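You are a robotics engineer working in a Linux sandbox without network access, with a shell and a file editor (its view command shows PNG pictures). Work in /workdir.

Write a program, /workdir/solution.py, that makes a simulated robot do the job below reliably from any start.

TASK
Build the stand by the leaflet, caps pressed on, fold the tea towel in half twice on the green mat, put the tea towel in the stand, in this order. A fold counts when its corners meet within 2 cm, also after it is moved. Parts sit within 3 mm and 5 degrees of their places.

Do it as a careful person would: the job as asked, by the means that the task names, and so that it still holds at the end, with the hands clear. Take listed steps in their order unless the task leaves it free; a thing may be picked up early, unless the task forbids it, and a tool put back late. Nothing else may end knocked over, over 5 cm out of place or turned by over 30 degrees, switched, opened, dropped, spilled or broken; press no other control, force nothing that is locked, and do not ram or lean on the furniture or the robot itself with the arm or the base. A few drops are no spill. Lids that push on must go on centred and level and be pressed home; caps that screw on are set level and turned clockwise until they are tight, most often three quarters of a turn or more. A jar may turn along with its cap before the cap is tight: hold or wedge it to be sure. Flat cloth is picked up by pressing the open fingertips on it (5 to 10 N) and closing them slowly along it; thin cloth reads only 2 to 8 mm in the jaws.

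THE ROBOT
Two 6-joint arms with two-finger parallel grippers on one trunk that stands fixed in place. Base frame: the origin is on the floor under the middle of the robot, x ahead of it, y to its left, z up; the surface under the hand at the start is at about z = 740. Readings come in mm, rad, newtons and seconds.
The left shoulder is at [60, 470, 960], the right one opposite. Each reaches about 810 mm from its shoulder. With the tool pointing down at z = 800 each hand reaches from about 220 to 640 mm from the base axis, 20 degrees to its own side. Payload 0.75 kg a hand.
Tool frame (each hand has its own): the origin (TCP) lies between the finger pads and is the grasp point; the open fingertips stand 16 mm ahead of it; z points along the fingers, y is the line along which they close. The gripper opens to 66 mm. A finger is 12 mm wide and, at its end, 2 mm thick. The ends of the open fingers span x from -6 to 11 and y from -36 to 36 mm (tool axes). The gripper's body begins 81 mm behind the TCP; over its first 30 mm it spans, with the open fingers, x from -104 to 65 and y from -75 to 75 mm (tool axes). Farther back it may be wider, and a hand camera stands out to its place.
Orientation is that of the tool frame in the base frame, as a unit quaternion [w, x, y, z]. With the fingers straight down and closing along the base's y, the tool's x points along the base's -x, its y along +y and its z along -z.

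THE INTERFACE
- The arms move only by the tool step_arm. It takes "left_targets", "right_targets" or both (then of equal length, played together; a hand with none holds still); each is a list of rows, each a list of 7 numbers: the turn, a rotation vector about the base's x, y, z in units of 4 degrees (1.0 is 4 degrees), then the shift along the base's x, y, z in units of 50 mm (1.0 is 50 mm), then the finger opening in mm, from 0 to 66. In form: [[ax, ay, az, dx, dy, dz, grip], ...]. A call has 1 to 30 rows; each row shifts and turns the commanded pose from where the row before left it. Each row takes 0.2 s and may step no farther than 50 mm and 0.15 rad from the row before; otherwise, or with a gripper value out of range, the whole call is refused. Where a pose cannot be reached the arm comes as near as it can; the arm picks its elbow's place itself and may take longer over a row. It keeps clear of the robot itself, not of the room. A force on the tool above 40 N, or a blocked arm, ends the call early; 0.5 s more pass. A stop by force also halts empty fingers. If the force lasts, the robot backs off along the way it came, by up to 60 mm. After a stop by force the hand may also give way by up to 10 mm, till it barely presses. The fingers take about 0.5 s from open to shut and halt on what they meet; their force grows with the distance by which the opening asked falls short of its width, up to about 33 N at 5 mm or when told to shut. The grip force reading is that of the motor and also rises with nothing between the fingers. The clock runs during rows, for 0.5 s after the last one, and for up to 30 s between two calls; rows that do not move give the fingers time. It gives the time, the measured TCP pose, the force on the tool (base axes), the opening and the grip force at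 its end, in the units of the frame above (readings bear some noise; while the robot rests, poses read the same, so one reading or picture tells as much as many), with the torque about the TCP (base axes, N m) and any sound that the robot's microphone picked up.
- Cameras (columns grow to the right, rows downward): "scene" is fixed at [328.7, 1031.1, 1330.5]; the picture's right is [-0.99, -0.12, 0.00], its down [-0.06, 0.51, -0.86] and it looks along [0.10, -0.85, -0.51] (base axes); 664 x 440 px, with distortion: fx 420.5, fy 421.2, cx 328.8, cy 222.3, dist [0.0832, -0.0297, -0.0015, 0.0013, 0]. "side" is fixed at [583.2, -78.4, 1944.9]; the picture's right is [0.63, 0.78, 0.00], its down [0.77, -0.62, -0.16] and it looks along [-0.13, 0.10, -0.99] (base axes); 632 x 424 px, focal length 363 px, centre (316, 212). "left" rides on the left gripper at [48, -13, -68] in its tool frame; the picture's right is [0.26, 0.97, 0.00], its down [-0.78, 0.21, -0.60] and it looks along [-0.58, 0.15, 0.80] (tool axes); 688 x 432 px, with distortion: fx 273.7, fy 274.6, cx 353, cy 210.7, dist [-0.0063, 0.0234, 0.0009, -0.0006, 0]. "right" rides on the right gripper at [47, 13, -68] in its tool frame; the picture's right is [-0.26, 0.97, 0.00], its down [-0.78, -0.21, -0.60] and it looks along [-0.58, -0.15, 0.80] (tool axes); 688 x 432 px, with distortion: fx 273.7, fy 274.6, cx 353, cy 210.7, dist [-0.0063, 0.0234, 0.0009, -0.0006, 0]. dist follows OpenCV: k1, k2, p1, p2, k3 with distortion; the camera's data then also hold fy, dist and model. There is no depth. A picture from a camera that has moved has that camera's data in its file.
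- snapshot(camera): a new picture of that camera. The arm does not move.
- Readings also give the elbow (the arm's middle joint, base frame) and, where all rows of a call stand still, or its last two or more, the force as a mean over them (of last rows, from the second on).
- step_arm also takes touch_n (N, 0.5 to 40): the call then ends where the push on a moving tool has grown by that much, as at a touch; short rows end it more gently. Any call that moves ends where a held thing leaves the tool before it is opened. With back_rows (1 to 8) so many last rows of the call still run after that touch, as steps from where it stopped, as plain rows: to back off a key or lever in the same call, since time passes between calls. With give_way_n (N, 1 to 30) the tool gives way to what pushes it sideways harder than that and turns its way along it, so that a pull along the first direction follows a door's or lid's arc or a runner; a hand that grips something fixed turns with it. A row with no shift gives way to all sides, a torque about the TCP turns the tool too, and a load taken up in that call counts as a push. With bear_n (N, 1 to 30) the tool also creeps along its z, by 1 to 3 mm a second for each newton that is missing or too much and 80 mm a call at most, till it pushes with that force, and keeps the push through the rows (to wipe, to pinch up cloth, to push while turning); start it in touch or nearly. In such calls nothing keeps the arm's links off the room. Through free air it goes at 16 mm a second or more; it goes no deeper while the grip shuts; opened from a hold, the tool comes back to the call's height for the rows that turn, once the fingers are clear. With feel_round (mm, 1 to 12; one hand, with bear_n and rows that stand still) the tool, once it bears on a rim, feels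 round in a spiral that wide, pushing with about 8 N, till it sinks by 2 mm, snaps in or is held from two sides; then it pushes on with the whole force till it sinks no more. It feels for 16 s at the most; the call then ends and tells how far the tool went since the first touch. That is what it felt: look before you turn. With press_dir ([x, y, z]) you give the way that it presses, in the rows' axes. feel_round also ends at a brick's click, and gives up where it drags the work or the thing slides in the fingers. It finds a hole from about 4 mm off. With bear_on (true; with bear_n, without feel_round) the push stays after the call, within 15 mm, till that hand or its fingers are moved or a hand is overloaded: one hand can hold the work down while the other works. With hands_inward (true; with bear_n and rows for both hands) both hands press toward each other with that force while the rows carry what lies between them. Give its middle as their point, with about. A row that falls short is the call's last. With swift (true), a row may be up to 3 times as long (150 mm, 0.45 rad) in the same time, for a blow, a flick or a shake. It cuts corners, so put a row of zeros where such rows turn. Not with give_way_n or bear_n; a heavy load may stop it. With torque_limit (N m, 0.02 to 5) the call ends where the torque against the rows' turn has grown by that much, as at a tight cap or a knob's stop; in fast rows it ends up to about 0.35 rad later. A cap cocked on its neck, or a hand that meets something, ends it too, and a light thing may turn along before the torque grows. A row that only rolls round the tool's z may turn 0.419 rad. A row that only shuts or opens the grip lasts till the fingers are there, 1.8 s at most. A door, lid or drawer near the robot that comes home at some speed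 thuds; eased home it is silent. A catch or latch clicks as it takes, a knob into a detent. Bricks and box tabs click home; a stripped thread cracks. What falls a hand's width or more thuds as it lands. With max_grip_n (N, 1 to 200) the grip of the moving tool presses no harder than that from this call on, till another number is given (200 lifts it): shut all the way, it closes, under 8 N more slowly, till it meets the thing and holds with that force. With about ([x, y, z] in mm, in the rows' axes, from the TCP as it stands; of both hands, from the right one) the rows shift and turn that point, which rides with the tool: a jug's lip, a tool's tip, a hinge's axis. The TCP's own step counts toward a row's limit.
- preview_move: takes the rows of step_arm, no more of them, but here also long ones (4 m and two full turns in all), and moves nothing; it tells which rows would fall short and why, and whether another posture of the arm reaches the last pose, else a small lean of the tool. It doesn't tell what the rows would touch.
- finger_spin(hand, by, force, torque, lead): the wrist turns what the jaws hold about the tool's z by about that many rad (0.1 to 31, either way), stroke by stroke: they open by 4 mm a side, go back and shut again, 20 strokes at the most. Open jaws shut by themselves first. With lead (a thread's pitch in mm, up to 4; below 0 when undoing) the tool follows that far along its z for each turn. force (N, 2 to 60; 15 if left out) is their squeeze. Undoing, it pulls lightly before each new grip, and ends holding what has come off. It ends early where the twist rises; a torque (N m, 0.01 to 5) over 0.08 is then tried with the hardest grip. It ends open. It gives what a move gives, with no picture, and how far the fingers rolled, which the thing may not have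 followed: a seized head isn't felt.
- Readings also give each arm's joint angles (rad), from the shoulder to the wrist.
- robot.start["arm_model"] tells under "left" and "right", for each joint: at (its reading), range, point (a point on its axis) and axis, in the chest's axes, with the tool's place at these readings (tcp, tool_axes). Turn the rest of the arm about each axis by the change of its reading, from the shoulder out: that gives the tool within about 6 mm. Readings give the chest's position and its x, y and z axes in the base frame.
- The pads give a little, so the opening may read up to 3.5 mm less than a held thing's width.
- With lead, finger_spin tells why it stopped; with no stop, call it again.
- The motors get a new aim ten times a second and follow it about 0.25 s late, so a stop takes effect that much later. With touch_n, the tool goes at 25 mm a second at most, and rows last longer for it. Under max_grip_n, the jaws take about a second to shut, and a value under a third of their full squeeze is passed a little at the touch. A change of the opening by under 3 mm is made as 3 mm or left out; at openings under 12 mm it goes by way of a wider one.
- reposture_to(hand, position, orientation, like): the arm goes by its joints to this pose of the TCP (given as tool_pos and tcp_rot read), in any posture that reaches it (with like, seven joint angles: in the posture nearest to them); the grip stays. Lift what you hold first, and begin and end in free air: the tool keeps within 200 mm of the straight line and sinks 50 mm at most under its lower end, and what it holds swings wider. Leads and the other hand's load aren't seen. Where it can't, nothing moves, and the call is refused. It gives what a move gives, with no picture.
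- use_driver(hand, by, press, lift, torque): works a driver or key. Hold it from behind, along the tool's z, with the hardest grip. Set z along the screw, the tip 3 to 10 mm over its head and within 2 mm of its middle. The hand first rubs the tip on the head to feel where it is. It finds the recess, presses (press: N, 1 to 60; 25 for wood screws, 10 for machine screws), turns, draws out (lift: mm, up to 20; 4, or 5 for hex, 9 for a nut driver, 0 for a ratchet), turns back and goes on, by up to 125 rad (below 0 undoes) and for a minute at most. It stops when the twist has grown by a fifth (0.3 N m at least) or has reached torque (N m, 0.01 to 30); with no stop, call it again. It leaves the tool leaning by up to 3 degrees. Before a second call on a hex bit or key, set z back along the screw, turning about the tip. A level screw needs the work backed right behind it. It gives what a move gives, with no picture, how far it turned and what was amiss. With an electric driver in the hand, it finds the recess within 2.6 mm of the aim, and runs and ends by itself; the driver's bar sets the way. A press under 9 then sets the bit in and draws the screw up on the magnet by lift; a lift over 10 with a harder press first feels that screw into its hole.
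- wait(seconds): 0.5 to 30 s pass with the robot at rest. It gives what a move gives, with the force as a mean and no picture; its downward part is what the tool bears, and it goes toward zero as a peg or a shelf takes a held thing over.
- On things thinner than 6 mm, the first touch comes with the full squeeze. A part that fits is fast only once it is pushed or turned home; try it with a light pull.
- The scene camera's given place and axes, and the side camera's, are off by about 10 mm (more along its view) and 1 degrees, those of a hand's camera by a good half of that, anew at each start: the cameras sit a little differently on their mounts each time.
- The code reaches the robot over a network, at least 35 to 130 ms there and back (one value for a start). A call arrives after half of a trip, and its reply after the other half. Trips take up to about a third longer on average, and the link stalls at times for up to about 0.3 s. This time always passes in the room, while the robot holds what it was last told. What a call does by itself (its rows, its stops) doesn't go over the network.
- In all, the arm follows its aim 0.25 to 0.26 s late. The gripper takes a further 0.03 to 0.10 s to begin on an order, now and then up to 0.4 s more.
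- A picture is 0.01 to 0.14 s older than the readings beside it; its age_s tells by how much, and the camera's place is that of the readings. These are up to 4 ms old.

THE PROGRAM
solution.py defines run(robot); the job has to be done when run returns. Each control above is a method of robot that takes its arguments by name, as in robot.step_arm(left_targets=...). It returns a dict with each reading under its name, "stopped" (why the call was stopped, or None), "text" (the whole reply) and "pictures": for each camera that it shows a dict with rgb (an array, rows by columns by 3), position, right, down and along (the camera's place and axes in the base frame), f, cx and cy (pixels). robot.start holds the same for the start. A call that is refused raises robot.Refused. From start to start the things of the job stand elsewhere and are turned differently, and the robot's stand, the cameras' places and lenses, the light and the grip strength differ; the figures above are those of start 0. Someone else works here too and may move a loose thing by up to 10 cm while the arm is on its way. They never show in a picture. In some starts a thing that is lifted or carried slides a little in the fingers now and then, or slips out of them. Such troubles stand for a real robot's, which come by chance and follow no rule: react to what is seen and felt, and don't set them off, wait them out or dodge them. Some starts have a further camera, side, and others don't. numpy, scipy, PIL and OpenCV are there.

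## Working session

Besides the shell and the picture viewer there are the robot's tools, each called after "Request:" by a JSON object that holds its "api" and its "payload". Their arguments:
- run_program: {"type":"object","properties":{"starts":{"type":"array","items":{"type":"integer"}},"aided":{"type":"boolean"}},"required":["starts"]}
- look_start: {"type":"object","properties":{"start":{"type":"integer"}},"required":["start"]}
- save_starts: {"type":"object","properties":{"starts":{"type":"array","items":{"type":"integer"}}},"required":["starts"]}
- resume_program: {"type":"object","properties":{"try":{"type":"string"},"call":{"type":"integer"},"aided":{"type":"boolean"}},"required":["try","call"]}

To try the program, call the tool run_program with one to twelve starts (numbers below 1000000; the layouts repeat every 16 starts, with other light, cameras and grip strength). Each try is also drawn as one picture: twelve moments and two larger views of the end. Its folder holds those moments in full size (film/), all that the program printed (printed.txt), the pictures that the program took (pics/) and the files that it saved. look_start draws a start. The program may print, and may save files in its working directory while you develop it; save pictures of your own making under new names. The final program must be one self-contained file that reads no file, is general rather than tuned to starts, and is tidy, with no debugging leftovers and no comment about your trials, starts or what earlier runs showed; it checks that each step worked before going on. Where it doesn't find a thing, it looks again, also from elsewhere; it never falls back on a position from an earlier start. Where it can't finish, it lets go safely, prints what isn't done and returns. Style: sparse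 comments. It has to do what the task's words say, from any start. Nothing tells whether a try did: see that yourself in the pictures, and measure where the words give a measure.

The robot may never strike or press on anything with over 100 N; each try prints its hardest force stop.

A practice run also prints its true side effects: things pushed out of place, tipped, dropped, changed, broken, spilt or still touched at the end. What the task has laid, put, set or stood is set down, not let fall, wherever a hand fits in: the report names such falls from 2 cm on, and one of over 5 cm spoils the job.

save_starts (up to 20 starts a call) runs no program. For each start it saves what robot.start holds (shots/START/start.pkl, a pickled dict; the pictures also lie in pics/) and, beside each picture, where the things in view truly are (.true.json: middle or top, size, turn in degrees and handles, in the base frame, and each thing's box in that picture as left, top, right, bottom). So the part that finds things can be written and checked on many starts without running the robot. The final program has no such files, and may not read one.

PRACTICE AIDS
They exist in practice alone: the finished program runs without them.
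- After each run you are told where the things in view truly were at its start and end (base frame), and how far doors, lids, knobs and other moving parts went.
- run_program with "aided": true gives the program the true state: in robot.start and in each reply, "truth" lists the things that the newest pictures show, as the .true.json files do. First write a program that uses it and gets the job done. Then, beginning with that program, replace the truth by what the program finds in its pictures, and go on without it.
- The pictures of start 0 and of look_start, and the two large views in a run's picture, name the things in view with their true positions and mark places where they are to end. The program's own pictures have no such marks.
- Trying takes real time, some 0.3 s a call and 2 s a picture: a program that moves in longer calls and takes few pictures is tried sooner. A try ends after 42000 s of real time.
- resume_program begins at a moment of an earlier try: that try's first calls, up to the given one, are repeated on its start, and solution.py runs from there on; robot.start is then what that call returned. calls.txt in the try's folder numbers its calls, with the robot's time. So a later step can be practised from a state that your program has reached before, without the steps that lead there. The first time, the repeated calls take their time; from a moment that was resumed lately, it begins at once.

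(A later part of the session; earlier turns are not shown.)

Request:
{"api": "run_program", "payload": {"starts": [306,307,308,309,313,314,317,318,319,320,335,336], "aided": true}}

```text
start 306: the program ran to its end; ended at 924 s after 578 calls; force stops 0; side effects: none; picture: runs/156_start306/film.png
truly, at the start (base frame, mm): stand middle [503.0, -452.0, 779.0], turned -92.0 degrees; long slat middle [317.0, 219.0, 754.0], turned 80.0 degrees; long slat middle [376.0, 346.0, 754.0], turned -91.0 degrees; long slat middle [419.0, 346.0, 754.0], turned -91.0 degrees; long slat middle [461.0, 345.0, 754.0], turned -91.0 degrees; short slat middle [505.0, 384.0, 754.0], turned -91.0 degrees; short slat middle [548.0, 384.0, 754.0], turned -91.0 degrees; short slat middle [628.0, 419.0, 754.0], turned -96.0 degrees; short slat middle [716.0, 313.0, 745.0], turned 92.0 degrees; price board middle [503.0, -452.0, 778.0], turned -92.0 degrees; dowel cap middle [547.0, 194.0, 758.0], turned 164.0 degrees; dowel cap middle [609.0, 207.0, 758.0], turned 115.0 degrees; tea towel middle [490.0, -91.0, 741.0], its own corners [[287.0, 60.0, 741.0], [418.0, -320.0, 741.0], [683.0, -239.0, 745.0], [553.0, 140.0, 741.0]], 100% lying open; green mat top [485.0, -70.0, 740.0], turned -90.0 degrees; stand top [503.0, -452.0, 752.0], turned -92.0 degrees; slat board middle [483.0, 345.0, 744.0], turned -91.0 degrees
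truly, at the end (base frame, mm): stand middle [298.0, -35.0, 779.0], turned 7.0 degrees; long slat middle [317.0, -6.0, 768.0], turned 60.0 degrees; long slat middle [334.0, -14.0, 760.0], turned -112.0 degrees; long slat middle [419.0, 346.0, 754.0], turned -91.0 degrees; long slat middle [461.0, 345.0, 754.0], turned -91.0 degrees; short slat middle [505.0, 384.0, 754.0], turned -91.0 degrees; short slat middle [548.0, 384.0, 754.0], turned -91.0 degrees; short slat middle [628.0, 419.0, 754.0], turned -96.0 degrees; short slat middle [716.0, 313.0, 745.0], turned 92.0 degrees; price board middle [494.0, -640.0, 766.0], turned 179.0 degrees; dowel cap middle [547.0, 194.0, 758.0], turned 164.0 degrees; dowel cap middle [609.0, 207.0, 758.0], turned 115.0 degrees; tea towel middle [479.0, 18.0, 747.0], its own corners [[347.0, 136.0, 741.0], [356.0, 54.0, 745.0], [462.0, -149.0, 741.0], [622.0, 140.0, 741.0]], 55% lying open; green mat top [485.0, -70.0, 740.0], turned -90.0 degrees; stand top [301.0, -35.0, 751.0], turned 7.0 degrees; slat board middle [483.0, 345.0, 744.0], turned -91.0 degrees
Stopped at part 1 of the stand: the base of the stand was not found. Not done: part 1 of the stand, part 2 of the stand, part 3 of the stand, part 4 of the stand, part 5 of the stand, part 6 of the stand, part 7 of the stand, part 8 of the stand, part 9 of the stand, cap 1, cap 2, the first fold, the second fold, smoothing the hem, matching the corners, putting the towel in the stand, tidying it there, final.

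start 307: the program ran to its end; ended at 1636 s after 960 calls; force stops 0; side effects: none; picture: runs/156_start307/film.png
truly, at the start (base frame, mm): stand middle [405.0, -316.0, 779.0], turned -94.0 degrees; long slat middle [285.0, 445.0, 754.0], turned -90.0 degrees; long slat middle [328.0, 445.0, 754.0], turned -90.0 degrees; long slat middle [371.0, 445.0, 754.0], turned -90.0 degrees; long slat middle [413.0, 445.0, 754.0], turned -90.0 degrees; short slat middle [456.0, 485.0, 754.0], turned -90.0 degrees; short slat middle [499.0, 485.0, 754.0], turned -90.0 degrees; short slat middle [542.0, 485.0, 754.0], turned -90.0 degrees; short slat middle [621.0, 513.0, 751.0], turned -103.0 degrees; price board middle [405.0, -316.0, 778.0], turned -94.0 degrees; dowel cap middle [459.0, 288.0, 758.0], turned 162.0 degrees; dowel cap middle [674.0, 352.0, 749.0], turned -136.0 degrees; tea towel middle [377.0, 69.0, 740.0], its own corners [[295.0, 304.0, 760.0], [210.0, -77.0, 705.0], [453.0, -162.0, 741.0], [559.0, 224.0, 741.0]], 100% lying open; green mat top [435.0, 30.0, 740.0], turned -90.0 degrees; stand top [405.0, -316.0, 752.0], turned -94.0 degrees; stand leaflet middle [751.0, 12.0, 873.0], turned -85.0 degrees
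truly, at the end (base frame, mm): stand middle [395.0, -316.0, 779.0], turned -91.0 degrees; long slat middle [393.0, -416.0, 757.0], turned 179.0 degrees; long slat middle [398.0, -216.0, 757.0], turned 179.0 degrees; long slat middle [393.0, -416.0, 779.0], turned 179.0 degrees; long slat middle [398.0, -216.0, 779.0], turned 179.0 degrees; short slat middle [526.0, -318.0, 768.0], turned -91.0 degrees; short slat middle [265.0, -313.0, 768.0], turned -92.0 degrees; short slat middle [526.0, -320.0, 790.0], turned -91.0 degrees; short slat middle [264.0, -312.0, 790.0], turned 89.0 degrees; price board middle [526.0, -320.0, 822.0], turned -91.0 degrees; dowel cap middle [263.0, -412.0, 806.0], turned 89.0 degrees; dowel cap middle [268.0, -212.0, 806.0], turned 171.0 degrees; tea towel middle [401.0, -324.0, 759.0], its own corners [[310.0, -265.0, 753.0], [314.0, -252.0, 764.0], [305.0, -254.0, 756.0], [314.0, -263.0, 754.0]], 26% lying open; green mat top [435.0, 30.0, 740.0], turned -90.0 degrees; stand top [395.0, -316.0, 752.0], turned -91.0 degrees; slat board middle [435.0, 445.0, 744.0], turned -90.0 degrees

start 308: the program ran to its end; ended at 2200 s after 1395 calls; force stops 0; side effects: none; picture: runs/156_start308/film.png
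truly, at the start (base frame, mm): stand middle [430.0, -313.0, 779.0], turned -94.0 degrees; long slat middle [283.0, 462.0, 754.0], turned -87.0 degrees; long slat middle [326.0, 464.0, 754.0], turned -87.0 degrees; long slat middle [368.0, 467.0, 754.0], turned -87.0 degrees; long slat middle [411.0, 469.0, 754.0], turned -87.0 degrees; short slat middle [452.0, 511.0, 754.0], turned -87.0 degrees; short slat middle [494.0, 514.0, 754.0], turned -87.0 degrees; short slat middle [537.0, 516.0, 754.0], turned -87.0 degrees; short slat middle [580.0, 518.0, 754.0], turned -87.0 degrees; price board middle [430.0, -313.0, 778.0], turned -94.0 degrees; dowel cap middle [518.0, 356.0, 758.0], turned 86.0 degrees; dowel cap middle [741.0, 383.0, 749.0], turned -113.0 degrees; tea towel middle [420.0, 69.0, 741.0], its own corners [[259.0, 263.0, 741.0], [296.0, -135.0, 741.0], [572.0, -121.0, 741.0], [535.0, 279.0, 741.0]], 100% lying open; green mat top [435.0, 30.0, 740.0], turned -90.0 degrees; stand top [430.0, -313.0, 752.0], turned -94.0 degrees; slat board middle [433.0, 470.0, 744.0], turned -87.0 degrees
truly, at the end (base frame, mm): stand middle [415.0, -310.0, 779.0], turned -92.0 degrees; long slat middle [412.0, -410.0, 757.0], turned 178.0 degrees; long slat middle [419.0, -210.0, 757.0], turned 178.0 degrees; long slat middle [412.0, -410.0, 779.0], turned 178.0 degrees; long slat middle [418.0, -210.0, 779.0], turned 178.0 degrees; short slat middle [545.0, -314.0, 768.0], turned -92.0 degrees; short slat middle [285.0, -305.0, 768.0], turned -92.0 degrees; short slat middle [546.0, -315.0, 790.0], turned -92.0 degrees; short slat middle [284.0, -305.0, 790.0], turned -92.0 degrees; price board middle [546.0, -316.0, 822.0], turned -92.0 degrees; dowel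 cap middle [281.0, -406.0, 806.0], turned 4.0 degrees; dowel cap middle [289.0, -206.0, 806.0], turned -173.0 degrees; tea towel middle [422.0, -321.0, 758.0], its own corners [[335.0, -252.0, 753.0], [333.0, -259.0, 765.0], [316.0, -256.0, 753.0], [339.0, -255.0, 755.0]], 27% lying open; green mat top [435.0, 30.0, 740.0], turned -90.0 degrees; stand top [415.0, -310.0, 752.0], turned -92.0 degrees; slat board middle [433.0, 470.0, 744.0], turned -87.0 degrees
Stopped at tidying it there: the corners of the towel do not meet. Not done: tidying it there, final.

start 309: the program ran to its end; ended at 1865 s after 1110 calls; force stops 0; side effects: none; picture: runs/156_start309/film.png
truly, at the start (base frame, mm): stand middle [500.0, -488.0, 779.0], turned -97.0 degrees; long slat middle [338.0, 315.0, 754.0], turned -89.0 degrees; long slat middle [380.0, 316.0, 754.0], turned -89.0 degrees; long slat middle [423.0, 316.0, 754.0], turned -89.0 degrees; long slat middle [466.0, 317.0, 754.0], turned -89.0 degrees; short slat middle [508.0, 357.0, 754.0], turned -89.0 degrees; short slat middle [551.0, 358.0, 754.0], turned -89.0 degrees; short slat middle [594.0, 358.0, 754.0], turned -89.0 degrees; short slat middle [723.0, 323.0, 751.0], turned 159.0 degrees; price board middle [500.0, -488.0, 778.0], turned -97.0 degrees; dowel cap middle [534.0, 192.0, 758.0], turned -89.0 degrees; dowel cap middle [708.0, 175.0, 749.0], turned 138.0 degrees; tea towel middle [446.0, -78.0, 741.0], its own corners [[371.0, 160.0, 753.0], [257.0, -220.0, 727.0], [515.0, -311.0, 741.0], [633.0, 72.0, 741.0]], 100% lying open; green mat top [485.0, -120.0, 740.0], turned -90.0 degrees; stand top [500.0, -488.0, 752.0], turned -97.0 degrees; slat board middle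 [488.0, 317.0, 744.0], turned -89.0 degrees
truly, at the end (base frame, mm): stand middle [485.0, -487.0, 779.0], turned -96.0 degrees; long slat middle [475.0, -586.0, 757.0], turned 174.0 degrees; long slat middle [497.0, -387.0, 757.0], turned 174.0 degrees; long slat middle [475.0, -587.0, 779.0], turned 174.0 degrees; long slat middle [497.0, -386.0, 779.0], turned 174.0 degrees; short slat middle [614.0, -501.0, 768.0], turned -96.0 degrees; short slat middle [356.0, -472.0, 768.0], turned -96.0 degrees; short slat middle [615.0, -501.0, 790.0], turned -96.0 degrees; short slat middle [356.0, -472.0, 790.0], turned 84.0 degrees; price board middle [615.0, -500.0, 822.0], turned -96.0 degrees; dowel cap middle [346.0, -572.0, 806.0], turned 176.0 degrees; dowel cap middle [367.0, -373.0, 806.0], turned 76.0 degrees; tea towel middle [486.0, -493.0, 759.0], its own corners [[401.0, -415.0, 753.0], [405.0, -419.0, 764.0], [401.0, -423.0, 758.0], [402.0, -417.0, 755.0]], 25% lying open; green mat top [485.0, -120.0, 740.0], turned -90.0 degrees; stand top [485.0, -487.0, 752.0], turned -96.0 degrees; slat board middle [488.0, 317.0, 744.0], turned -89.0 degrees

start 313: the program ran to its end; ended at 1074 s after 676 calls; force stops 2, the hardest at 46 N; side effects: none; picture: runs/156_start313/film.png
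truly, at the start (base frame, mm): stand middle [501.0, -383.0, 779.0], turned -77.0 degrees; long slat middle [338.0, 394.0, 754.0], turned -93.0 degrees; long slat middle [381.0, 392.0, 754.0], turned -93.0 degrees; long slat middle [423.0, 390.0, 754.0], turned -93.0 degrees; long slat middle [466.0, 388.0, 754.0], turned -93.0 degrees; short slat middle [511.0, 426.0, 754.0], turned -93.0 degrees; short slat middle [754.0, 363.0, 745.0], turned 103.0 degrees; short slat middle [596.0, 421.0, 754.0], turned -93.0 degrees; short slat middle [639.0, 419.0, 754.0], turned -93.0 degrees; price board middle [501.0, -383.0, 778.0], turned -77.0 degrees; dowel cap middle [548.0, 357.0, 758.0], turned 177.0 degrees; dowel cap middle [642.0, 241.0, 758.0], turned -170.0 degrees; tea towel middle [525.0, -4.0, 741.0], its own corners [[364.0, 190.0, 741.0], [401.0, -208.0, 741.0], [677.0, -194.0, 741.0], [640.0, 206.0, 741.0]], 100% lying open; green mat top [485.0, -20.0, 740.0], turned -90.0 degrees; stand top [501.0, -383.0, 752.0], turned -77.0 degrees; slat board middle [488.0, 387.0, 744.0], turned -93.0 degrees
truly, at the end (base frame, mm): stand middle [494.0, -385.0, 779.0], turned -77.0 degrees; long slat middle [338.0, 394.0, 754.0], turned -93.0 degrees; long slat middle [325.0, 0.0, 745.0], turned -89.0 degrees; long slat middle [413.0, 419.0, 754.0], turned -93.0 degrees; long slat middle [466.0, 388.0, 754.0], turned -93.0 degrees; short slat middle [511.0, 426.0, 754.0], turned -93.0 degrees; short slat middle [754.0, 363.0, 745.0], turned 103.0 degrees; short slat middle [597.0, 421.0, 754.0], turned -93.0 degrees; short slat middle [639.0, 419.0, 754.0], turned -93.0 degrees; price board middle [543.0, -570.0, 766.0], turned -167.0 degrees; dowel cap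 middle [548.0, 357.0, 758.0], turned 177.0 degrees; dowel cap middle [642.0, 241.0, 758.0], turned -170.0 degrees; tea towel middle [511.0, -5.0, 741.0], its own corners [[360.0, 191.0, 741.0], [385.0, -207.0, 741.0], [654.0, -195.0, 741.0], [633.0, 202.0, 741.0]], 100% lying open; green mat top [485.0, -20.0, 740.0], turned -90.0 degrees; stand top [494.0, -385.0, 752.0], turned -77.0 degrees; slat board middle [488.0, 387.0, 744.0], turned -93.0 degrees
Stopped at part 1 of the stand: the right hand missed a tipped long slat. Not done: part 1 of the stand, part 2 of the stand, part 3 of the stand, part 4 of the stand, part 5 of the stand, part 6 of the stand, part 7 of the stand, part 8 of the stand, part 9 of the stand, cap 1, cap 2, the first fold, the second fold, smoothing the hem, matching the corners, putting the towel in the stand, tidying it there, final.

start 314: the program ran to its end; ended at 2319 s after 1424 calls; force stops 0; side effects: none; picture: runs/156_start314/film.png
truly, at the start (base frame, mm): stand middle [441.0, -409.0, 779.0], turned -89.0 degrees; long slat middle [285.0, 395.0, 754.0], turned -90.0 degrees; long slat middle [328.0, 395.0, 754.0], turned -90.0 degrees; long slat middle [371.0, 395.0, 754.0], turned -90.0 degrees; long slat middle [413.0, 395.0, 754.0], turned -90.0 degrees; short slat middle [456.0, 435.0, 754.0], turned -90.0 degrees; short slat middle [499.0, 435.0, 754.0], turned -90.0 degrees; short slat middle [630.0, 238.0, 753.0], turned -7.0 degrees; short slat middle [728.0, 476.0, 745.0], turned -80.0 degrees; price board middle [441.0, -409.0, 778.0], turned -89.0 degrees; dowel cap middle [480.0, 270.0, 758.0], turned -90.0 degrees; dowel cap middle [655.0, 333.0, 749.0], turned 128.0 degrees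; tea towel middle [415.0, -22.0, 741.0], its own corners [[251.0, 170.0, 741.0], [294.0, -228.0, 741.0], [570.0, -210.0, 741.0], [528.0, 189.0, 741.0]], 100% lying open; green mat top [435.0, -20.0, 740.0], turned -90.0 degrees; stand top [441.0, -409.0, 752.0], turned -89.0 degrees; slat board middle [435.0, 395.0, 744.0], turned -90.0 degrees
truly, at the end (base frame, mm): stand middle [419.0, -404.0, 779.0], turned -85.0 degrees; long slat middle [428.0, -504.0, 757.0], turned -175.0 degrees; long slat middle [411.0, -304.0, 757.0], turned -175.0 degrees; long slat middle [428.0, -505.0, 779.0], turned -175.0 degrees; long slat middle [411.0, -304.0, 779.0], turned -175.0 degrees; short slat middle [548.0, -394.0, 768.0], turned -85.0 degrees; short slat middle [290.0, -416.0, 768.0], turned -85.0 degrees; short slat middle [549.0, -393.0, 790.0], turned -85.0 degrees; short slat middle [289.0, -416.0, 790.0], turned -85.0 degrees; price board middle [549.0, -394.0, 822.0], turned -85.0 degrees; dowel cap middle [298.0, -515.0, 806.0], turned 178.0 degrees; dowel cap middle [281.0, -316.0, 806.0], turned 61.0 degrees; tea towel middle [442.0, -412.0, 759.0], its own corners [[361.0, -352.0, 753.0], [349.0, -340.0, 765.0], [333.0, -348.0, 757.0], [361.0, -355.0, 754.0]], 27% lying open; green mat top [435.0, -20.0, 740.0], turned -90.0 degrees; stand top [419.0, -404.0, 752.0], turned -85.0 degrees; slat board middle [435.0, 395.0, 744.0], turned -90.0 degrees

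start 317: the program ran to its end; ended at 1708 s after 1036 calls; force stops 0; side effects: none; picture: runs/156_start317/film.png
truly, at the start (base frame, mm): stand middle [410.0, -343.0, 779.0], turned -89.0 degrees; long slat middle [281.0, 477.0, 754.0], turned -93.0 degrees; long slat middle [324.0, 475.0, 754.0], turned -93.0 degrees; long slat middle [367.0, 472.0, 754.0], turned -93.0 degrees; long slat middle [409.0, 470.0, 754.0], turned -93.0 degrees; short slat middle [746.0, 437.0, 745.0], turned 68.0 degrees; short slat middle [497.0, 506.0, 754.0], turned -93.0 degrees; short slat middle [539.0, 504.0, 754.0], turned -93.0 degrees; short slat middle [582.0, 502.0, 754.0], turned -93.0 degrees; price board middle [410.0, -343.0, 778.0], turned -89.0 degrees; dowel cap middle [452.0, 323.0, 758.0], turned -36.0 degrees; dowel cap middle [568.0, 324.0, 758.0], turned 119.0 degrees; tea towel middle [412.0, -16.0, 741.0], its own corners [[233.0, 162.0, 741.0], [308.0, -231.0, 742.0], [582.0, -190.0, 741.0], [507.0, 205.0, 741.0]], 100% lying open; green mat top [435.0, 30.0, 740.0], turned -90.0 degrees; stand top [410.0, -343.0, 752.0], turned -89.0 degrees
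truly, at the end (base frame, mm): stand middle [396.0, -341.0, 779.0], turned -87.0 degrees; long slat middle [402.0, -441.0, 757.0], turned -177.0 degrees; long slat middle [392.0, -242.0, 757.0], turned -177.0 degrees; long slat middle [403.0, -442.0, 779.0], turned -177.0 degrees; long slat middle [392.0, -242.0, 779.0], turned -177.0 degrees; short slat middle [266.0, -348.0, 790.0], turned -87.0 degrees; short slat middle [527.0, -335.0, 768.0], turned -87.0 degrees; short slat middle [267.0, -349.0, 768.0], turned -87.0 degrees; short slat middle [527.0, -335.0, 790.0], turned -87.0 degrees; price board middle [527.0, -335.0, 822.0], turned -87.0 degrees; dowel cap middle [272.0, -448.0, 806.0], turned -133.0 degrees; dowel cap middle [261.0, -248.0, 806.0], turned 71.0 degrees; tea towel middle [395.0, -348.0, 761.0], its own corners [[297.0, -293.0, 753.0], [306.0, -289.0, 762.0], [299.0, -291.0, 760.0], [305.0, -292.0, 754.0]], 23% lying open; green mat top [435.0, 30.0, 740.0], turned -90.0 degrees; stand top [396.0, -341.0, 752.0], turned -87.0 degrees; slat board middle [431.0, 469.0, 744.0], turned -93.0 degrees

start 318: the program ran to its end; ended at 1842 s after 1114 calls; force stops 0; side effects: none; picture: runs/156_start318/film.png
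truly, at the start (base frame, mm): stand middle [426.0, -362.0, 779.0], turned -79.0 degrees; long slat middle [308.0, 405.0, 755.0], turned -89.0 degrees; long slat middle [351.0, 406.0, 754.0], turned -90.0 degrees; long slat middle [394.0, 351.0, 754.0], turned -89.0 degrees; long slat middle [436.0, 406.0, 754.0], turned -90.0 degrees; short slat middle [479.0, 447.0, 754.0], turned -90.0 degrees; short slat middle [521.0, 447.0, 754.0], turned -90.0 degrees; short slat middle [564.0, 448.0, 754.0], turned -90.0 degrees; short slat middle [603.0, 493.0, 754.0], turned -91.0 degrees; price board middle [426.0, -362.0, 778.0], turned -79.0 degrees; dowel cap middle [503.0, 300.0, 758.0], turned 128.0 degrees; dowel cap middle [581.0, 303.0, 758.0], turned -156.0 degrees; tea towel middle [418.0, 38.0, 741.0], its own corners [[313.0, 266.0, 750.0], [246.0, -128.0, 741.0], [517.0, -184.0, 741.0], [583.0, 211.0, 741.0]], 100% lying open; green mat top [435.0, -20.0, 740.0], turned -90.0 degrees; stand top [426.0, -362.0, 752.0], turned -79.0 degrees; slat board middle [458.0, 407.0, 744.0], turned -90.0 degrees
truly, at the end (base frame, mm): stand middle [425.0, -362.0, 779.0], turned -79.0 degrees; long slat middle [444.0, -460.0, 757.0], turned -170.0 degrees; long slat middle [407.0, -264.0, 757.0], turned -169.0 degrees; long slat middle [444.0, -460.0, 779.0], turned -169.0 degrees; long slat middle [407.0, -264.0, 779.0], turned -169.0 degrees; short slat middle [552.0, -338.0, 768.0], turned -79.0 degrees; short slat middle [297.0, -386.0, 768.0], turned -79.0 degrees; short slat middle [553.0, -337.0, 790.0], turned -79.0 degrees; short slat middle [297.0, -386.0, 790.0], turned -79.0 degrees; price board middle [553.0, -337.0, 822.0], turned -79.0 degrees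; dowel cap middle [315.0, -484.0, 806.0], turned 29.0 degrees; dowel cap middle [279.0, -287.0, 806.0], turned 150.0 degrees; tea towel middle [436.0, -359.0, 761.0], its own corners [[328.0, -309.0, 753.0], [340.0, -312.0, 766.0], [332.0, -317.0, 758.0], [335.0, -316.0, 755.0]], 24% lying open; green mat top [435.0, -20.0, 740.0], turned -90.0 degrees; stand top [425.0, -362.0, 752.0], turned -79.0 degrees; slat board middle [458.0, 407.0, 744.0], turned -90.0 degrees

start 319: the program ran to its end; ended at 917 s after 534 calls; force stops 0; side effects: none; picture: runs/156_start319/film.png
truly, at the start (base frame, mm): stand middle [499.0, -368.0, 779.0], turned -113.0 degrees; long slat middle [344.0, 441.0, 754.0], turned -88.0 degrees; long slat middle [387.0, 443.0, 754.0], turned -88.0 degrees; long slat middle [429.0, 444.0, 754.0], turned -88.0 degrees; long slat middle [472.0, 445.0, 754.0], turned -88.0 degrees; short slat middle [514.0, 486.0, 754.0], turned -88.0 degrees; short slat middle [557.0, 487.0, 754.0], turned -88.0 degrees; short slat middle [604.0, 345.0, 754.0], turned -86.0 degrees; short slat middle [642.0, 490.0, 754.0], turned -88.0 degrees; price board middle [499.0, -368.0, 778.0], turned -113.0 degrees; dowel cap middle [540.0, 296.0, 758.0], turned -163.0 degrees; dowel cap middle [734.0, 379.0, 749.0], turned -129.0 degrees; tea towel middle [481.0, -11.0, 741.0], its own corners [[366.0, 214.0, 741.0], [316.0, -185.0, 741.0], [590.0, -229.0, 741.0], [640.0, 169.0, 741.0]], 100% lying open; green mat top [485.0, 30.0, 740.0], turned -90.0 degrees; stand top [499.0, -368.0, 752.0], turned -113.0 degrees; slat board middle [494.0, 446.0, 744.0], turned -88.0 degrees
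truly, at the end (base frame, mm): stand middle [499.0, -368.0, 779.0], turned -113.0 degrees; long slat middle [320.0, 14.0, 745.0], turned -91.0 degrees; long slat middle [387.0, 443.0, 754.0], turned -88.0 degrees; long slat middle [429.0, 444.0, 754.0], turned -88.0 degrees; long slat middle [472.0, 445.0, 754.0], turned -88.0 degrees; short slat middle [514.0, 486.0, 754.0], turned -88.0 degrees; short slat middle [557.0, 487.0, 754.0], turned -88.0 degrees; short slat middle [604.0, 345.0, 754.0], turned -86.0 degrees; short slat middle [642.0, 490.0, 754.0], turned -88.0 degrees; price board middle [424.0, -546.0, 766.0], turned 156.0 degrees; dowel cap middle [540.0, 296.0, 758.0], turned -163.0 degrees; dowel cap middle [734.0, 379.0, 749.0], turned -129.0 degrees; tea towel middle [505.0, 32.0, 741.0], its own corners [[364.0, 241.0, 741.0], [364.0, -160.0, 741.0], [637.0, -171.0, 741.0], [640.0, 227.0, 741.0]], 100% lying open; green mat top [485.0, 30.0, 740.0], turned -90.0 degrees; stand top [499.0, -368.0, 752.0], turned -113.0 degrees; slat board middle [494.0, 446.0, 744.0], turned -88.0 degrees
Stopped at part 1 of the stand: the right arm cannot reach [409.  12. 860.]. Not done: part 1 of the stand, part 2 of the stand, part 3 of the stand, part 4 of the stand, part 5 of the stand, part 6 of the stand, part 7 of the stand, part 8 of the stand, part 9 of the stand, cap 1, cap 2, the first fold, the second fold, smoothing the hem, matching the corners, putting the towel in the stand, tidying it there, final.

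start 320: the program ran to its end; ended at 913 s after 537 calls; force stops 0; side effects: none; picture: runs/156_start320/film.png
truly, at the start (base frame, mm): stand middle [499.0, -344.0, 779.0], turned -98.0 degrees; long slat middle [328.0, 432.0, 754.0], turned -87.0 degrees; long slat middle [371.0, 435.0, 754.0], turned -87.0 degrees; long slat middle [414.0, 437.0, 754.0], turned -87.0 degrees; long slat middle [457.0, 440.0, 754.0], turned -87.0 degrees; short slat middle [497.0, 482.0, 754.0], turned -87.0 degrees; short slat middle [540.0, 484.0, 754.0], turned -87.0 degrees; short slat middle [583.0, 486.0, 754.0], turned -87.0 degrees; short slat middle [628.0, 520.0, 754.0], turned 86.0 degrees; price board middle [499.0, -344.0, 778.0], turned -98.0 degrees; dowel cap middle [514.0, 295.0, 758.0], turned -160.0 degrees; dowel cap middle [628.0, 310.0, 758.0], turned -46.0 degrees; tea towel middle [433.0, 32.0, 741.0], its own corners [[327.0, 261.0, 741.0], [262.0, -134.0, 733.0], [532.0, -190.0, 741.0], [599.0, 205.0, 741.0]], 100% lying open; green mat top [485.0, 30.0, 740.0], turned -90.0 degrees; stand top [499.0, -344.0, 752.0], turned -98.0 degrees; slat board middle [478.0, 441.0, 744.0], turned -87.0 degrees
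truly, at the end (base frame, mm): stand middle [499.0, -344.0, 779.0], turned -98.0 degrees; long slat middle [303.0, 5.0, 745.0], turned -84.0 degrees; long slat middle [371.0, 435.0, 754.0], turned -87.0 degrees; long slat middle [414.0, 437.0, 754.0], turned -87.0 degrees; long slat middle [457.0, 440.0, 754.0], turned -87.0 degrees; short slat middle [497.0, 482.0, 754.0], turned -87.0 degrees; short slat middle [540.0, 484.0, 754.0], turned -87.0 degrees; short slat middle [583.0, 486.0, 754.0], turned -87.0 degrees; short slat middle [628.0, 520.0, 754.0], turned 86.0 degrees; price board middle [472.0, -533.0, 766.0], turned 173.0 degrees; dowel cap middle [514.0, 295.0, 758.0], turned -160.0 degrees; dowel cap middle [628.0, 310.0, 758.0], turned -46.0 degrees; tea towel middle [496.0, 36.0, 741.0], its own corners [[351.0, 244.0, 741.0], [358.0, -158.0, 741.0], [632.0, -164.0, 741.0], [628.0, 234.0, 741.0]], 100% lying open; green mat top [485.0, 30.0, 740.0], turned -90.0 degrees; stand top [499.0, -344.0, 752.0], turned -98.0 degrees; slat board middle [478.0, 441.0, 744.0], turned -87.0 degrees
Stopped at part 1 of the stand: the right arm cannot reach [422.   1. 875.]. Not done: part 1 of the stand, part 2 of the stand, part 3 of the stand, part 4 of the stand, part 5 of the stand, part 6 of the stand, part 7 of the stand, part 8 of the stand, part 9 of the stand, cap 1, cap 2, the first fold, the second fold, smoothing the hem, matching the corners, putting the towel in the stand, tidying it there, final.

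start 335: the program ran to its end; ended at 945 s after 542 calls; force stops 0; side effects: none; picture: runs/156_start335/film.png
truly, at the start (base frame, mm): stand middle [499.0, -368.0, 779.0], turned -113.0 degrees; long slat middle [344.0, 441.0, 754.0], turned -88.0 degrees; long slat middle [387.0, 443.0, 754.0], turned -88.0 degrees; long slat middle [429.0, 444.0, 754.0], turned -88.0 degrees; long slat middle [472.0, 445.0, 754.0], turned -88.0 degrees; short slat middle [514.0, 486.0, 754.0], turned -88.0 degrees; short slat middle [557.0, 487.0, 754.0], turned -88.0 degrees; short slat middle [604.0, 345.0, 754.0], turned -86.0 degrees; short slat middle [642.0, 490.0, 754.0], turned -88.0 degrees; price board middle [499.0, -368.0, 778.0], turned -113.0 degrees; dowel cap middle [540.0, 296.0, 758.0], turned -163.0 degrees; dowel cap middle [734.0, 379.0, 749.0], turned -129.0 degrees; tea towel middle [481.0, -11.0, 741.0], its own corners [[366.0, 214.0, 741.0], [316.0, -185.0, 741.0], [590.0, -229.0, 741.0], [640.0, 169.0, 741.0]], 100% lying open; green mat top [485.0, 30.0, 740.0], turned -90.0 degrees; stand top [499.0, -368.0, 752.0], turned -113.0 degrees
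truly, at the end (base frame, mm): stand middle [499.0, -368.0, 779.0], turned -113.0 degrees; long slat middle [315.0, 6.0, 745.0], turned -91.0 degrees; long slat middle [387.0, 443.0, 754.0], turned -88.0 degrees; long slat middle [429.0, 444.0, 754.0], turned -88.0 degrees; long slat middle [472.0, 445.0, 754.0], turned -88.0 degrees; short slat middle [514.0, 486.0, 754.0], turned -88.0 degrees; short slat middle [557.0, 487.0, 754.0], turned -88.0 degrees; short slat middle [604.0, 345.0, 754.0], turned -86.0 degrees; short slat middle [642.0, 490.0, 754.0], turned -88.0 degrees; price board middle [423.0, -544.0, 766.0], turned 157.0 degrees; dowel cap middle [540.0, 296.0, 758.0], turned -163.0 degrees; dowel cap middle [734.0, 379.0, 749.0], turned -129.0 degrees; tea towel middle [504.0, 32.0, 741.0], its own corners [[361.0, 239.0, 741.0], [365.0, -162.0, 741.0], [639.0, -169.0, 741.0], [637.0, 228.0, 741.0]], 100% lying open; green mat top [485.0, 30.0, 740.0], turned -90.0 degrees; stand top [499.0, -368.0, 752.0], turned -113.0 degrees; slat board middle [494.0, 446.0, 744.0], turned -88.0 degrees
Stopped at part 1 of the stand: the right arm cannot reach [423.   4. 875.]. Not done: part 1 of the stand, part 2 of the stand, part 3 of the stand, part 4 of the stand, part 5 of the stand, part 6 of the stand, part 7 of the stand, part 8 of the stand, part 9 of the stand, cap 1, cap 2, the first fold, the second fold, smoothing the hem, matching the corners, putting the towel in the stand, tidying it there, final.

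start 336: the program ran to its end; ended at 1016 s after 576 calls; force stops 0; side effects: none; picture: runs/156_start336/film.png
truly, at the start (base frame, mm): stand middle [499.0, -344.0, 779.0], turned -98.0 degrees; long slat middle [328.0, 432.0, 754.0], turned -87.0 degrees; long slat middle [371.0, 435.0, 754.0], turned -87.0 degrees; long slat middle [414.0, 437.0, 754.0], turned -87.0 degrees; long slat middle [457.0, 440.0, 754.0], turned -87.0 degrees; short slat middle [497.0, 482.0, 754.0], turned -87.0 degrees; short slat middle [540.0, 484.0, 754.0], turned -87.0 degrees; short slat middle [583.0, 486.0, 754.0], turned -87.0 degrees; short slat middle [628.0, 520.0, 754.0], turned 86.0 degrees; price board middle [499.0, -344.0, 778.0], turned -98.0 degrees; dowel cap middle [514.0, 295.0, 758.0], turned -160.0 degrees; dowel cap middle [628.0, 310.0, 758.0], turned -46.0 degrees; tea towel middle [433.0, 32.0, 741.0], its own corners [[327.0, 261.0, 741.0], [262.0, -134.0, 733.0], [532.0, -190.0, 741.0], [599.0, 205.0, 741.0]], 100% lying open; green mat top [485.0, 30.0, 740.0], turned -90.0 degrees; stand top [499.0, -344.0, 752.0], turned -98.0 degrees
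truly, at the end (base frame, mm): stand middle [499.0, -344.0, 779.0], turned -98.0 degrees; long slat middle [307.0, 1.0, 745.0], turned -89.0 degrees; long slat middle [371.0, 435.0, 754.0], turned -87.0 degrees; long slat middle [414.0, 437.0, 754.0], turned -87.0 degrees; long slat middle [457.0, 440.0, 754.0], turned -87.0 degrees; short slat middle [497.0, 482.0, 754.0], turned -87.0 degrees; short slat middle [540.0, 484.0, 754.0], turned -87.0 degrees; short slat middle [583.0, 486.0, 754.0], turned -87.0 degrees; short slat middle [628.0, 520.0, 754.0], turned 86.0 degrees; price board middle [472.0, -532.0, 766.0], turned 172.0 degrees; dowel cap middle [514.0, 295.0, 758.0], turned -160.0 degrees; dowel cap middle [628.0, 310.0, 758.0], turned -46.0 degrees; tea towel middle [498.0, 36.0, 741.0], its own corners [[346.0, 237.0, 741.0], [367.0, -164.0, 741.0], [641.0, -159.0, 741.0], [621.0, 240.0, 741.0]], 100% lying open; green mat top [485.0, 30.0, 740.0], turned -90.0 degrees; stand top [499.0, -344.0, 752.0], turned -98.0 degrees; slat board middle [478.0, 441.0, 744.0], turned -87.0 degrees
Stopped at part 1 of the stand: the right arm cannot reach [422.  -1. 875.]. Not done: part 1 of the stand, part 2 of the stand, part 3 of the stand, part 4 of the stand, part 5 of the stand, part 6 of the stand, part 7 of the stand, part 8 of the stand, part 9 of the stand, cap 1, cap 2, the first fold, the second fold, smoothing the hem, matching the corners, putting the towel in the stand, tidying it there, final.
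```

```bash
cd /workdir/dev && python3 t103.py done,jogged,stowed,final 156; python3 t137.py 156; grep -a -E "TROUBLE|passed its limit|thud|Traceback" ../runs/156*/log.txt | cut -c9-170; python3 t139.py 306 307 308 309 313 314; cp ../view/a.png ../view/b.png; python3 t139.py 317 318 319 320 335 336; python3 -c "
import cv2,numpy as np
a,b=cv2.imread('../view/a.png'),cv2.imread('../view/b.png'); W=max(a.shape[1],b.shape[1]); p=lambda i:np.pad(i,((0,6),(0,W-i.shape[1]),(0,0))); cv2.imwrite('../view/a.png',np.vstack([p(b),p(a)]))"
```

```text
307 |s   5  10   4 e  -3  -2 -21 z 9 w23:41 |s   4   8   2 e   0   4  -3 z11 w12:43 |s   1   4   3 e  -9  -2 -22 z13 w26:41 |s   2  11  13 e  -4   6  -3 z11 w17:41
308 |s   2   5  -3 e  -3   0 -23 z 9 w25:41 |s   2   7  -2 e  -2   9   4 z10 w12:43 |s  -5 -11 -21 e -11   7 -26 z 9 w35:43 |
309 |s   3   6 -11 e  -1 -15 -22 z10 w27:41 |s   4   7  -8 e  -1  -8 -11 z10 w18:42 |s  -3 -14 -19 e  -2 -10 -20 z14 w31:41 |s  -2  -8  -3 e  -1  -1  -5 z11 w12:41
314 |s   4   9  -0 e  -0  -6 -25 z 9 w27:41 |s   1   4  -3 e   8  13   6 z13 w16:31 |s  -2  -6  -4 e  -2   1 -27 z14 w31:41 |s  -3   3  12 e  -0  28  12 z12 w29:32
317 |s   6  10   5 e  -5  -9 -34 z 9 w36:41 |s   3   7   5 e   7  13   4 z 9 w15:31 |s   0   0   4 e -11  -4 -25 z 9 w27:41 |s   0   2   3 e  -8  -2  -9 z 9 w13:41
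318 |s   1   6  -1 e  -1 -10 -28 z 8 w29:41 |s  -3  -2  -9 e  13  17  12 z12 w19:41 |s  -8 -15 -16 e  -7  -6 -22 z16 w31:41 |s  -8  -8  -5 e  -6  -3 -11 z13 w18:41
309 L5  d[ -7 -21 -11  -1  -2  -9] n1 share0.88 moved     6    1 w10.2 tip  0.5  2.2  1.4 in   15 -19  81
308 L4  d[ -7 -18 -19  -9  -2 -30] n1 share0.82 moved    -7    5 w12.5 tip  2.5 -1.2  1.1 in   20 -20  88
318 L14 d[ -5 -13  -7 -20 -23 -34] n1 share0.76 moved    -8    3 w1.9 tip  1.8 -3.1 -1.3 in    9  -2  73
314 L10 d[ -3 -10  -1 -10 -12 -33] n1 share0.82 moved    -2    0 w3.9 tip  1.3 -0.4  0.0 in   24 -16  86
317 L13 d[ -3  -7  -1 -18 -17 -29] n1 share0.70 moved     0    1 w6.6 tip  4.8 -1.8  0.3 in   27 -19  83
307 L3  d[ -3  -4   1  -9  -6 -19] n1 share0.67 moved    -2    2 w3.6 tip  1.4 -0.1  2.1 in   22 -20  85
156_start306/log.txt:TROUBLE 292 a long slat is not in its place | add
156_start306/log.txt:TROUBLE 429 a long slat sticks on its dowels | add fetch_and_mount mount
156_start306/log.txt:TROUBLE 510 a long slat does not lie in the hand as it should | add fetch_and_mount take_to_mount
156_start306/log.txt:TROUBLE 529 the base of the stand was not found | add sits measure_stand survey_stand
156_start306/log.txt:TROUBLE 540 the base of the stand was not found | add sits measure_stand survey_stand
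156_start306/log.txt:TROUBLE 552 the base of the stand was not found | add sits measure_stand survey_stand
156_start306/log.txt:TROUBLE 563 the base of the stand was not found | add sits measure_stand survey_stand
156_start306/log.txt:TROUBLE 575 the base of the stand was not found | add sits measure_stand survey_stand
156_start308/log.txt:TROUBLE 1064 the corners of the towel do not meet | match_again even_out
156_start308/log.txt:TROUBLE 1112 the corners of the towel do not meet | match_again even_out
156_start308/log.txt:TROUBLE 1160 the corners of the towel do not meet | match_again even_out
156_start308/log.txt:TROUBLE 1206 the corners of the towel do not meet | match_again even_out
156_start308/log.txt:TROUBLE 1253 the corners of the towel do not meet | match_again even_out
156_start308/log.txt:TROUBLE 1297 the corners of the towel do not meet | match_again even_out
156_start308/log.txt:TROUBLE 1347 the corners of the towel do not meet | match_again even_out
156_start308/log.txt:TROUBLE 1392 the corners of the towel do not meet | match_again even_out
156_start309/log.txt:TROUBLE 291 the left hand missed a short slat | add fetch_and_mount pass_slat hand_over take
156_start313/log.txt:TROUBLE 161 the right arm cannot reach [427.  -2. 882.] | add fetch_and_mount mount lift_inward move move_together follow
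156_start313/log.txt:   STOP stopped in row 3 (left hand): the force on the tool passed its limit at 46 N (the readings are from after the stop); the commanded po
156_start313/log.txt:TROUBLE 267 the left hand missed a long slat | add fetch_and_mount pass_slat hand_over take
156_start313/log.txt:TROUBLE 356 the right hand missed a tipped long slat | add fetch_and_mount pass_slat hand_over take
156_start313/log.txt:   STOP stopped in row 1 (right hand): the force on the tool passed its limit at 44 N (the readings are from after the stop); the commanded p
156_start313/log.txt:TROUBLE 421 the right hand missed a tipped long slat | add fetch_and_mount pass_slat hand_over take
156_start313/log.txt:TROUBLE 481 the right hand missed a tipped long slat | add fetch_and_mount pass_slat hand_over take
156_start313/log.txt:TROUBLE 542 the right hand missed a tipped long slat | add fetch_and_mount pass_slat hand_over take
156_start313/log.txt:TROUBLE 612 the right hand missed a tipped long slat | add fetch_and_mount pass_slat hand_over take
156_start313/log.txt:TROUBLE 673 the right hand missed a tipped long slat | add fetch_and_mount pass_slat hand_over take
156_start314/log.txt:TROUBLE 314 the left hand missed a short slat | add fetch_and_mount pass_slat hand_over take
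156_start314/log.txt:TROUBLE 1042 the corners of the towel do not meet | match_again even_out
156_start314/log.txt:TROUBLE 1089 the corners of the towel do not meet | match_again even_out
156_start314/log.txt:TROUBLE 1133 the corners of the towel do not meet | match_again even_out
156_start314/log.txt:TROUBLE 1180 the corners of the towel do not meet | match_again even_out
156_start314/log.txt:TROUBLE 1228 the corners of the towel do not meet | match_again even_out
156_start314/log.txt:TROUBLE 1276 the corners of the towel do not meet | match_again even_out
156_start314/log.txt:TROUBLE 1351 the corners of the towel do not meet | match_again even_out
156_start319/log.txt:TROUBLE 159 the right arm cannot reach [409.  12. 861.] | add fetch_and_mount mount lift_inward move move_together follow
156_start319/log.txt:TROUBLE 212 the right arm cannot reach [409.  13. 860.] | add fetch_and_mount mount lift_inward move move_together follow
156_start319/log.txt:TROUBLE 265 the right arm cannot reach [409.  12. 860.] | add fetch_and_mount mount lift_inward move move_together follow
156_start319/log.txt:TROUBLE 318 the right arm cannot reach [423.  11. 874.] | add fetch_and_mount mount lift_inward move move_together follow
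156_start319/log.txt:TROUBLE 371 the right arm cannot reach [423.  10. 874.] | add fetch_and_mount mount lift_inward move move_together follow
156_start319/log.txt:TROUBLE 422 the right arm cannot reach [423.  10. 875.] | add fetch_and_mount mount lift_inward move move_together follow
156_start319/log.txt:TROUBLE 473 the right arm cannot reach [409.  12. 860.] | add fetch_and_mount mount lift_inward move move_together follow
156_start319/log.txt:TROUBLE 526 the right arm cannot reach [409.  12. 860.] | add fetch_and_mount mount lift_inward move move_together follow
156_start320/log.txt:TROUBLE 163 the right arm cannot reach [424.  11. 874.] | add fetch_and_mount mount lift_inward move move_together follow
156_start320/log.txt:TROUBLE 214 the right arm cannot reach [423.   9. 874.] | add fetch_and_mount mount lift_inward move move_together follow
156_start320/log.txt:TROUBLE 266 the right arm cannot reach [423.   8. 874.] | add fetch_and_mount mount lift_inward move move_together follow
156_start320/log.txt:TROUBLE 319 the right arm cannot reach [423.   5. 875.] | add fetch_and_mount mount lift_inward move move_together follow
156_start320/log.txt:TROUBLE 371 the right arm cannot reach [423.   3. 874.] | add fetch_and_mount mount lift_inward move move_together follow
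156_start320/log.txt:TROUBLE 424 the right arm cannot reach [422.   4. 875.] | add fetch_and_mount mount lift_inward move move_together follow
156_start320/log.txt:TROUBLE 476 the right arm cannot reach [422.   2. 874.] | add fetch_and_mount mount lift_inward move move_together follow
156_start320/log.txt:TROUBLE 528 the right arm cannot reach [422.   1. 875.] | add fetch_and_mount mount lift_inward move move_together follow
156_start335/log.txt:TROUBLE 165 the right arm cannot reach [424.  10. 874.] | add fetch_and_mount mount lift_inward move move_together follow
156_start335/log.txt:TROUBLE 218 the right arm cannot reach [423.   8. 874.] | add fetch_and_mount mount lift_inward move move_together follow
156_start335/log.txt:TROUBLE 271 the right arm cannot reach [423.   8. 874.] | add fetch_and_mount mount lift_inward move move_together follow
156_start335/log.txt:TROUBLE 325 the right arm cannot reach [423.   8. 874.] | add fetch_and_mount mount lift_inward move move_together follow
156_start335/log.txt:TROUBLE 378 the right arm cannot reach [423.   7. 875.] | add fetch_and_mount mount lift_inward move move_together follow
156_start335/log.txt:TROUBLE 431 the right arm cannot reach [423.   5. 875.] | add fetch_and_mount mount lift_inward move move_together follow
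156_start335/log.txt:TROUBLE 483 the right arm cannot reach [423.   3. 875.] | add fetch_and_mount mount lift_inward move move_together follow
156_start335/log.txt:TROUBLE 534 the right arm cannot reach [423.   4. 875.] | add fetch_and_mount mount lift_inward move move_together follow
156_start336/log.txt:TROUBLE 188 the right arm cannot reach [410.  11. 861.] | add fetch_and_mount mount lift_inward move move_together follow
156_start336/log.txt:TROUBLE 240 the right arm cannot reach [423.  10. 875.] | add fetch_and_mount mount lift_inward move move_together follow
156_start336/log.txt:TROUBLE 295 the right hand missed a long slat | add fetch_and_mount take_to_mount take
156_start336/log.txt:TROUBLE 358 the right arm cannot reach [423.   5. 875.] | add fetch_and_mount mount lift_inward move move_together follow
156_start336/log.txt:TROUBLE 411 the right arm cannot reach [423.   2. 874.] | add fetch_and_mount mount lift_inward move move_together follow
156_start336/log.txt:TROUBLE 463 the right arm cannot reach [423.   3. 875.] | add fetch_and_mount mount lift_inward move move_together follow
156_start336/log.txt:TROUBLE 515 the right arm cannot reach [422.  -2. 875.] | add fetch_and_mount mount lift_inward move move_together follow
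156_start336/log.txt:TROUBLE 568 the right arm cannot reach [422.  -1. 875.] | add fetch_and_mount mount lift_inward move move_together followTraceback (most recent call last):
  File "/workdir/dev/t139.py", line 12, in <module>
    d=sorted(glob.glob(f'/workdir/runs/14[4789]_start{a}') or glob.glob(f'/workdir/runs/{a}*'))[-1]; L=open(d+'/log.txt',errors='ignore').read().split('\n')
      ~~~~~~~~~~~~~~~~~~~~~~~~~~~~~~~~~~~~~~~~~~~~~~~~~~~~~~~~~~~~~~~~~~~~~~~~~~~~~~~~~~~~~~~~~^^^^
IndexError: list index out of range
Traceback (most recent call last):
  File "/workdir/dev/t139.py", line 12, in <module>
    d=sorted(glob.glob(f'/workdir/runs/14[4789]_start{a}') or glob.glob(f'/workdir/runs/{a}*'))[-1]; L=open(d+'/log.txt',errors='ignore').read().split('\n')
      ~~~~~~~~~~~~~~~~~~~~~~~~~~~~~~~~~~~~~~~~~~~~~~~~~~~~~~~~~~~~~~~~~~~~~~~~~~~~~~~~~~~~~~~~~^^^^
IndexError: list index out of range
```

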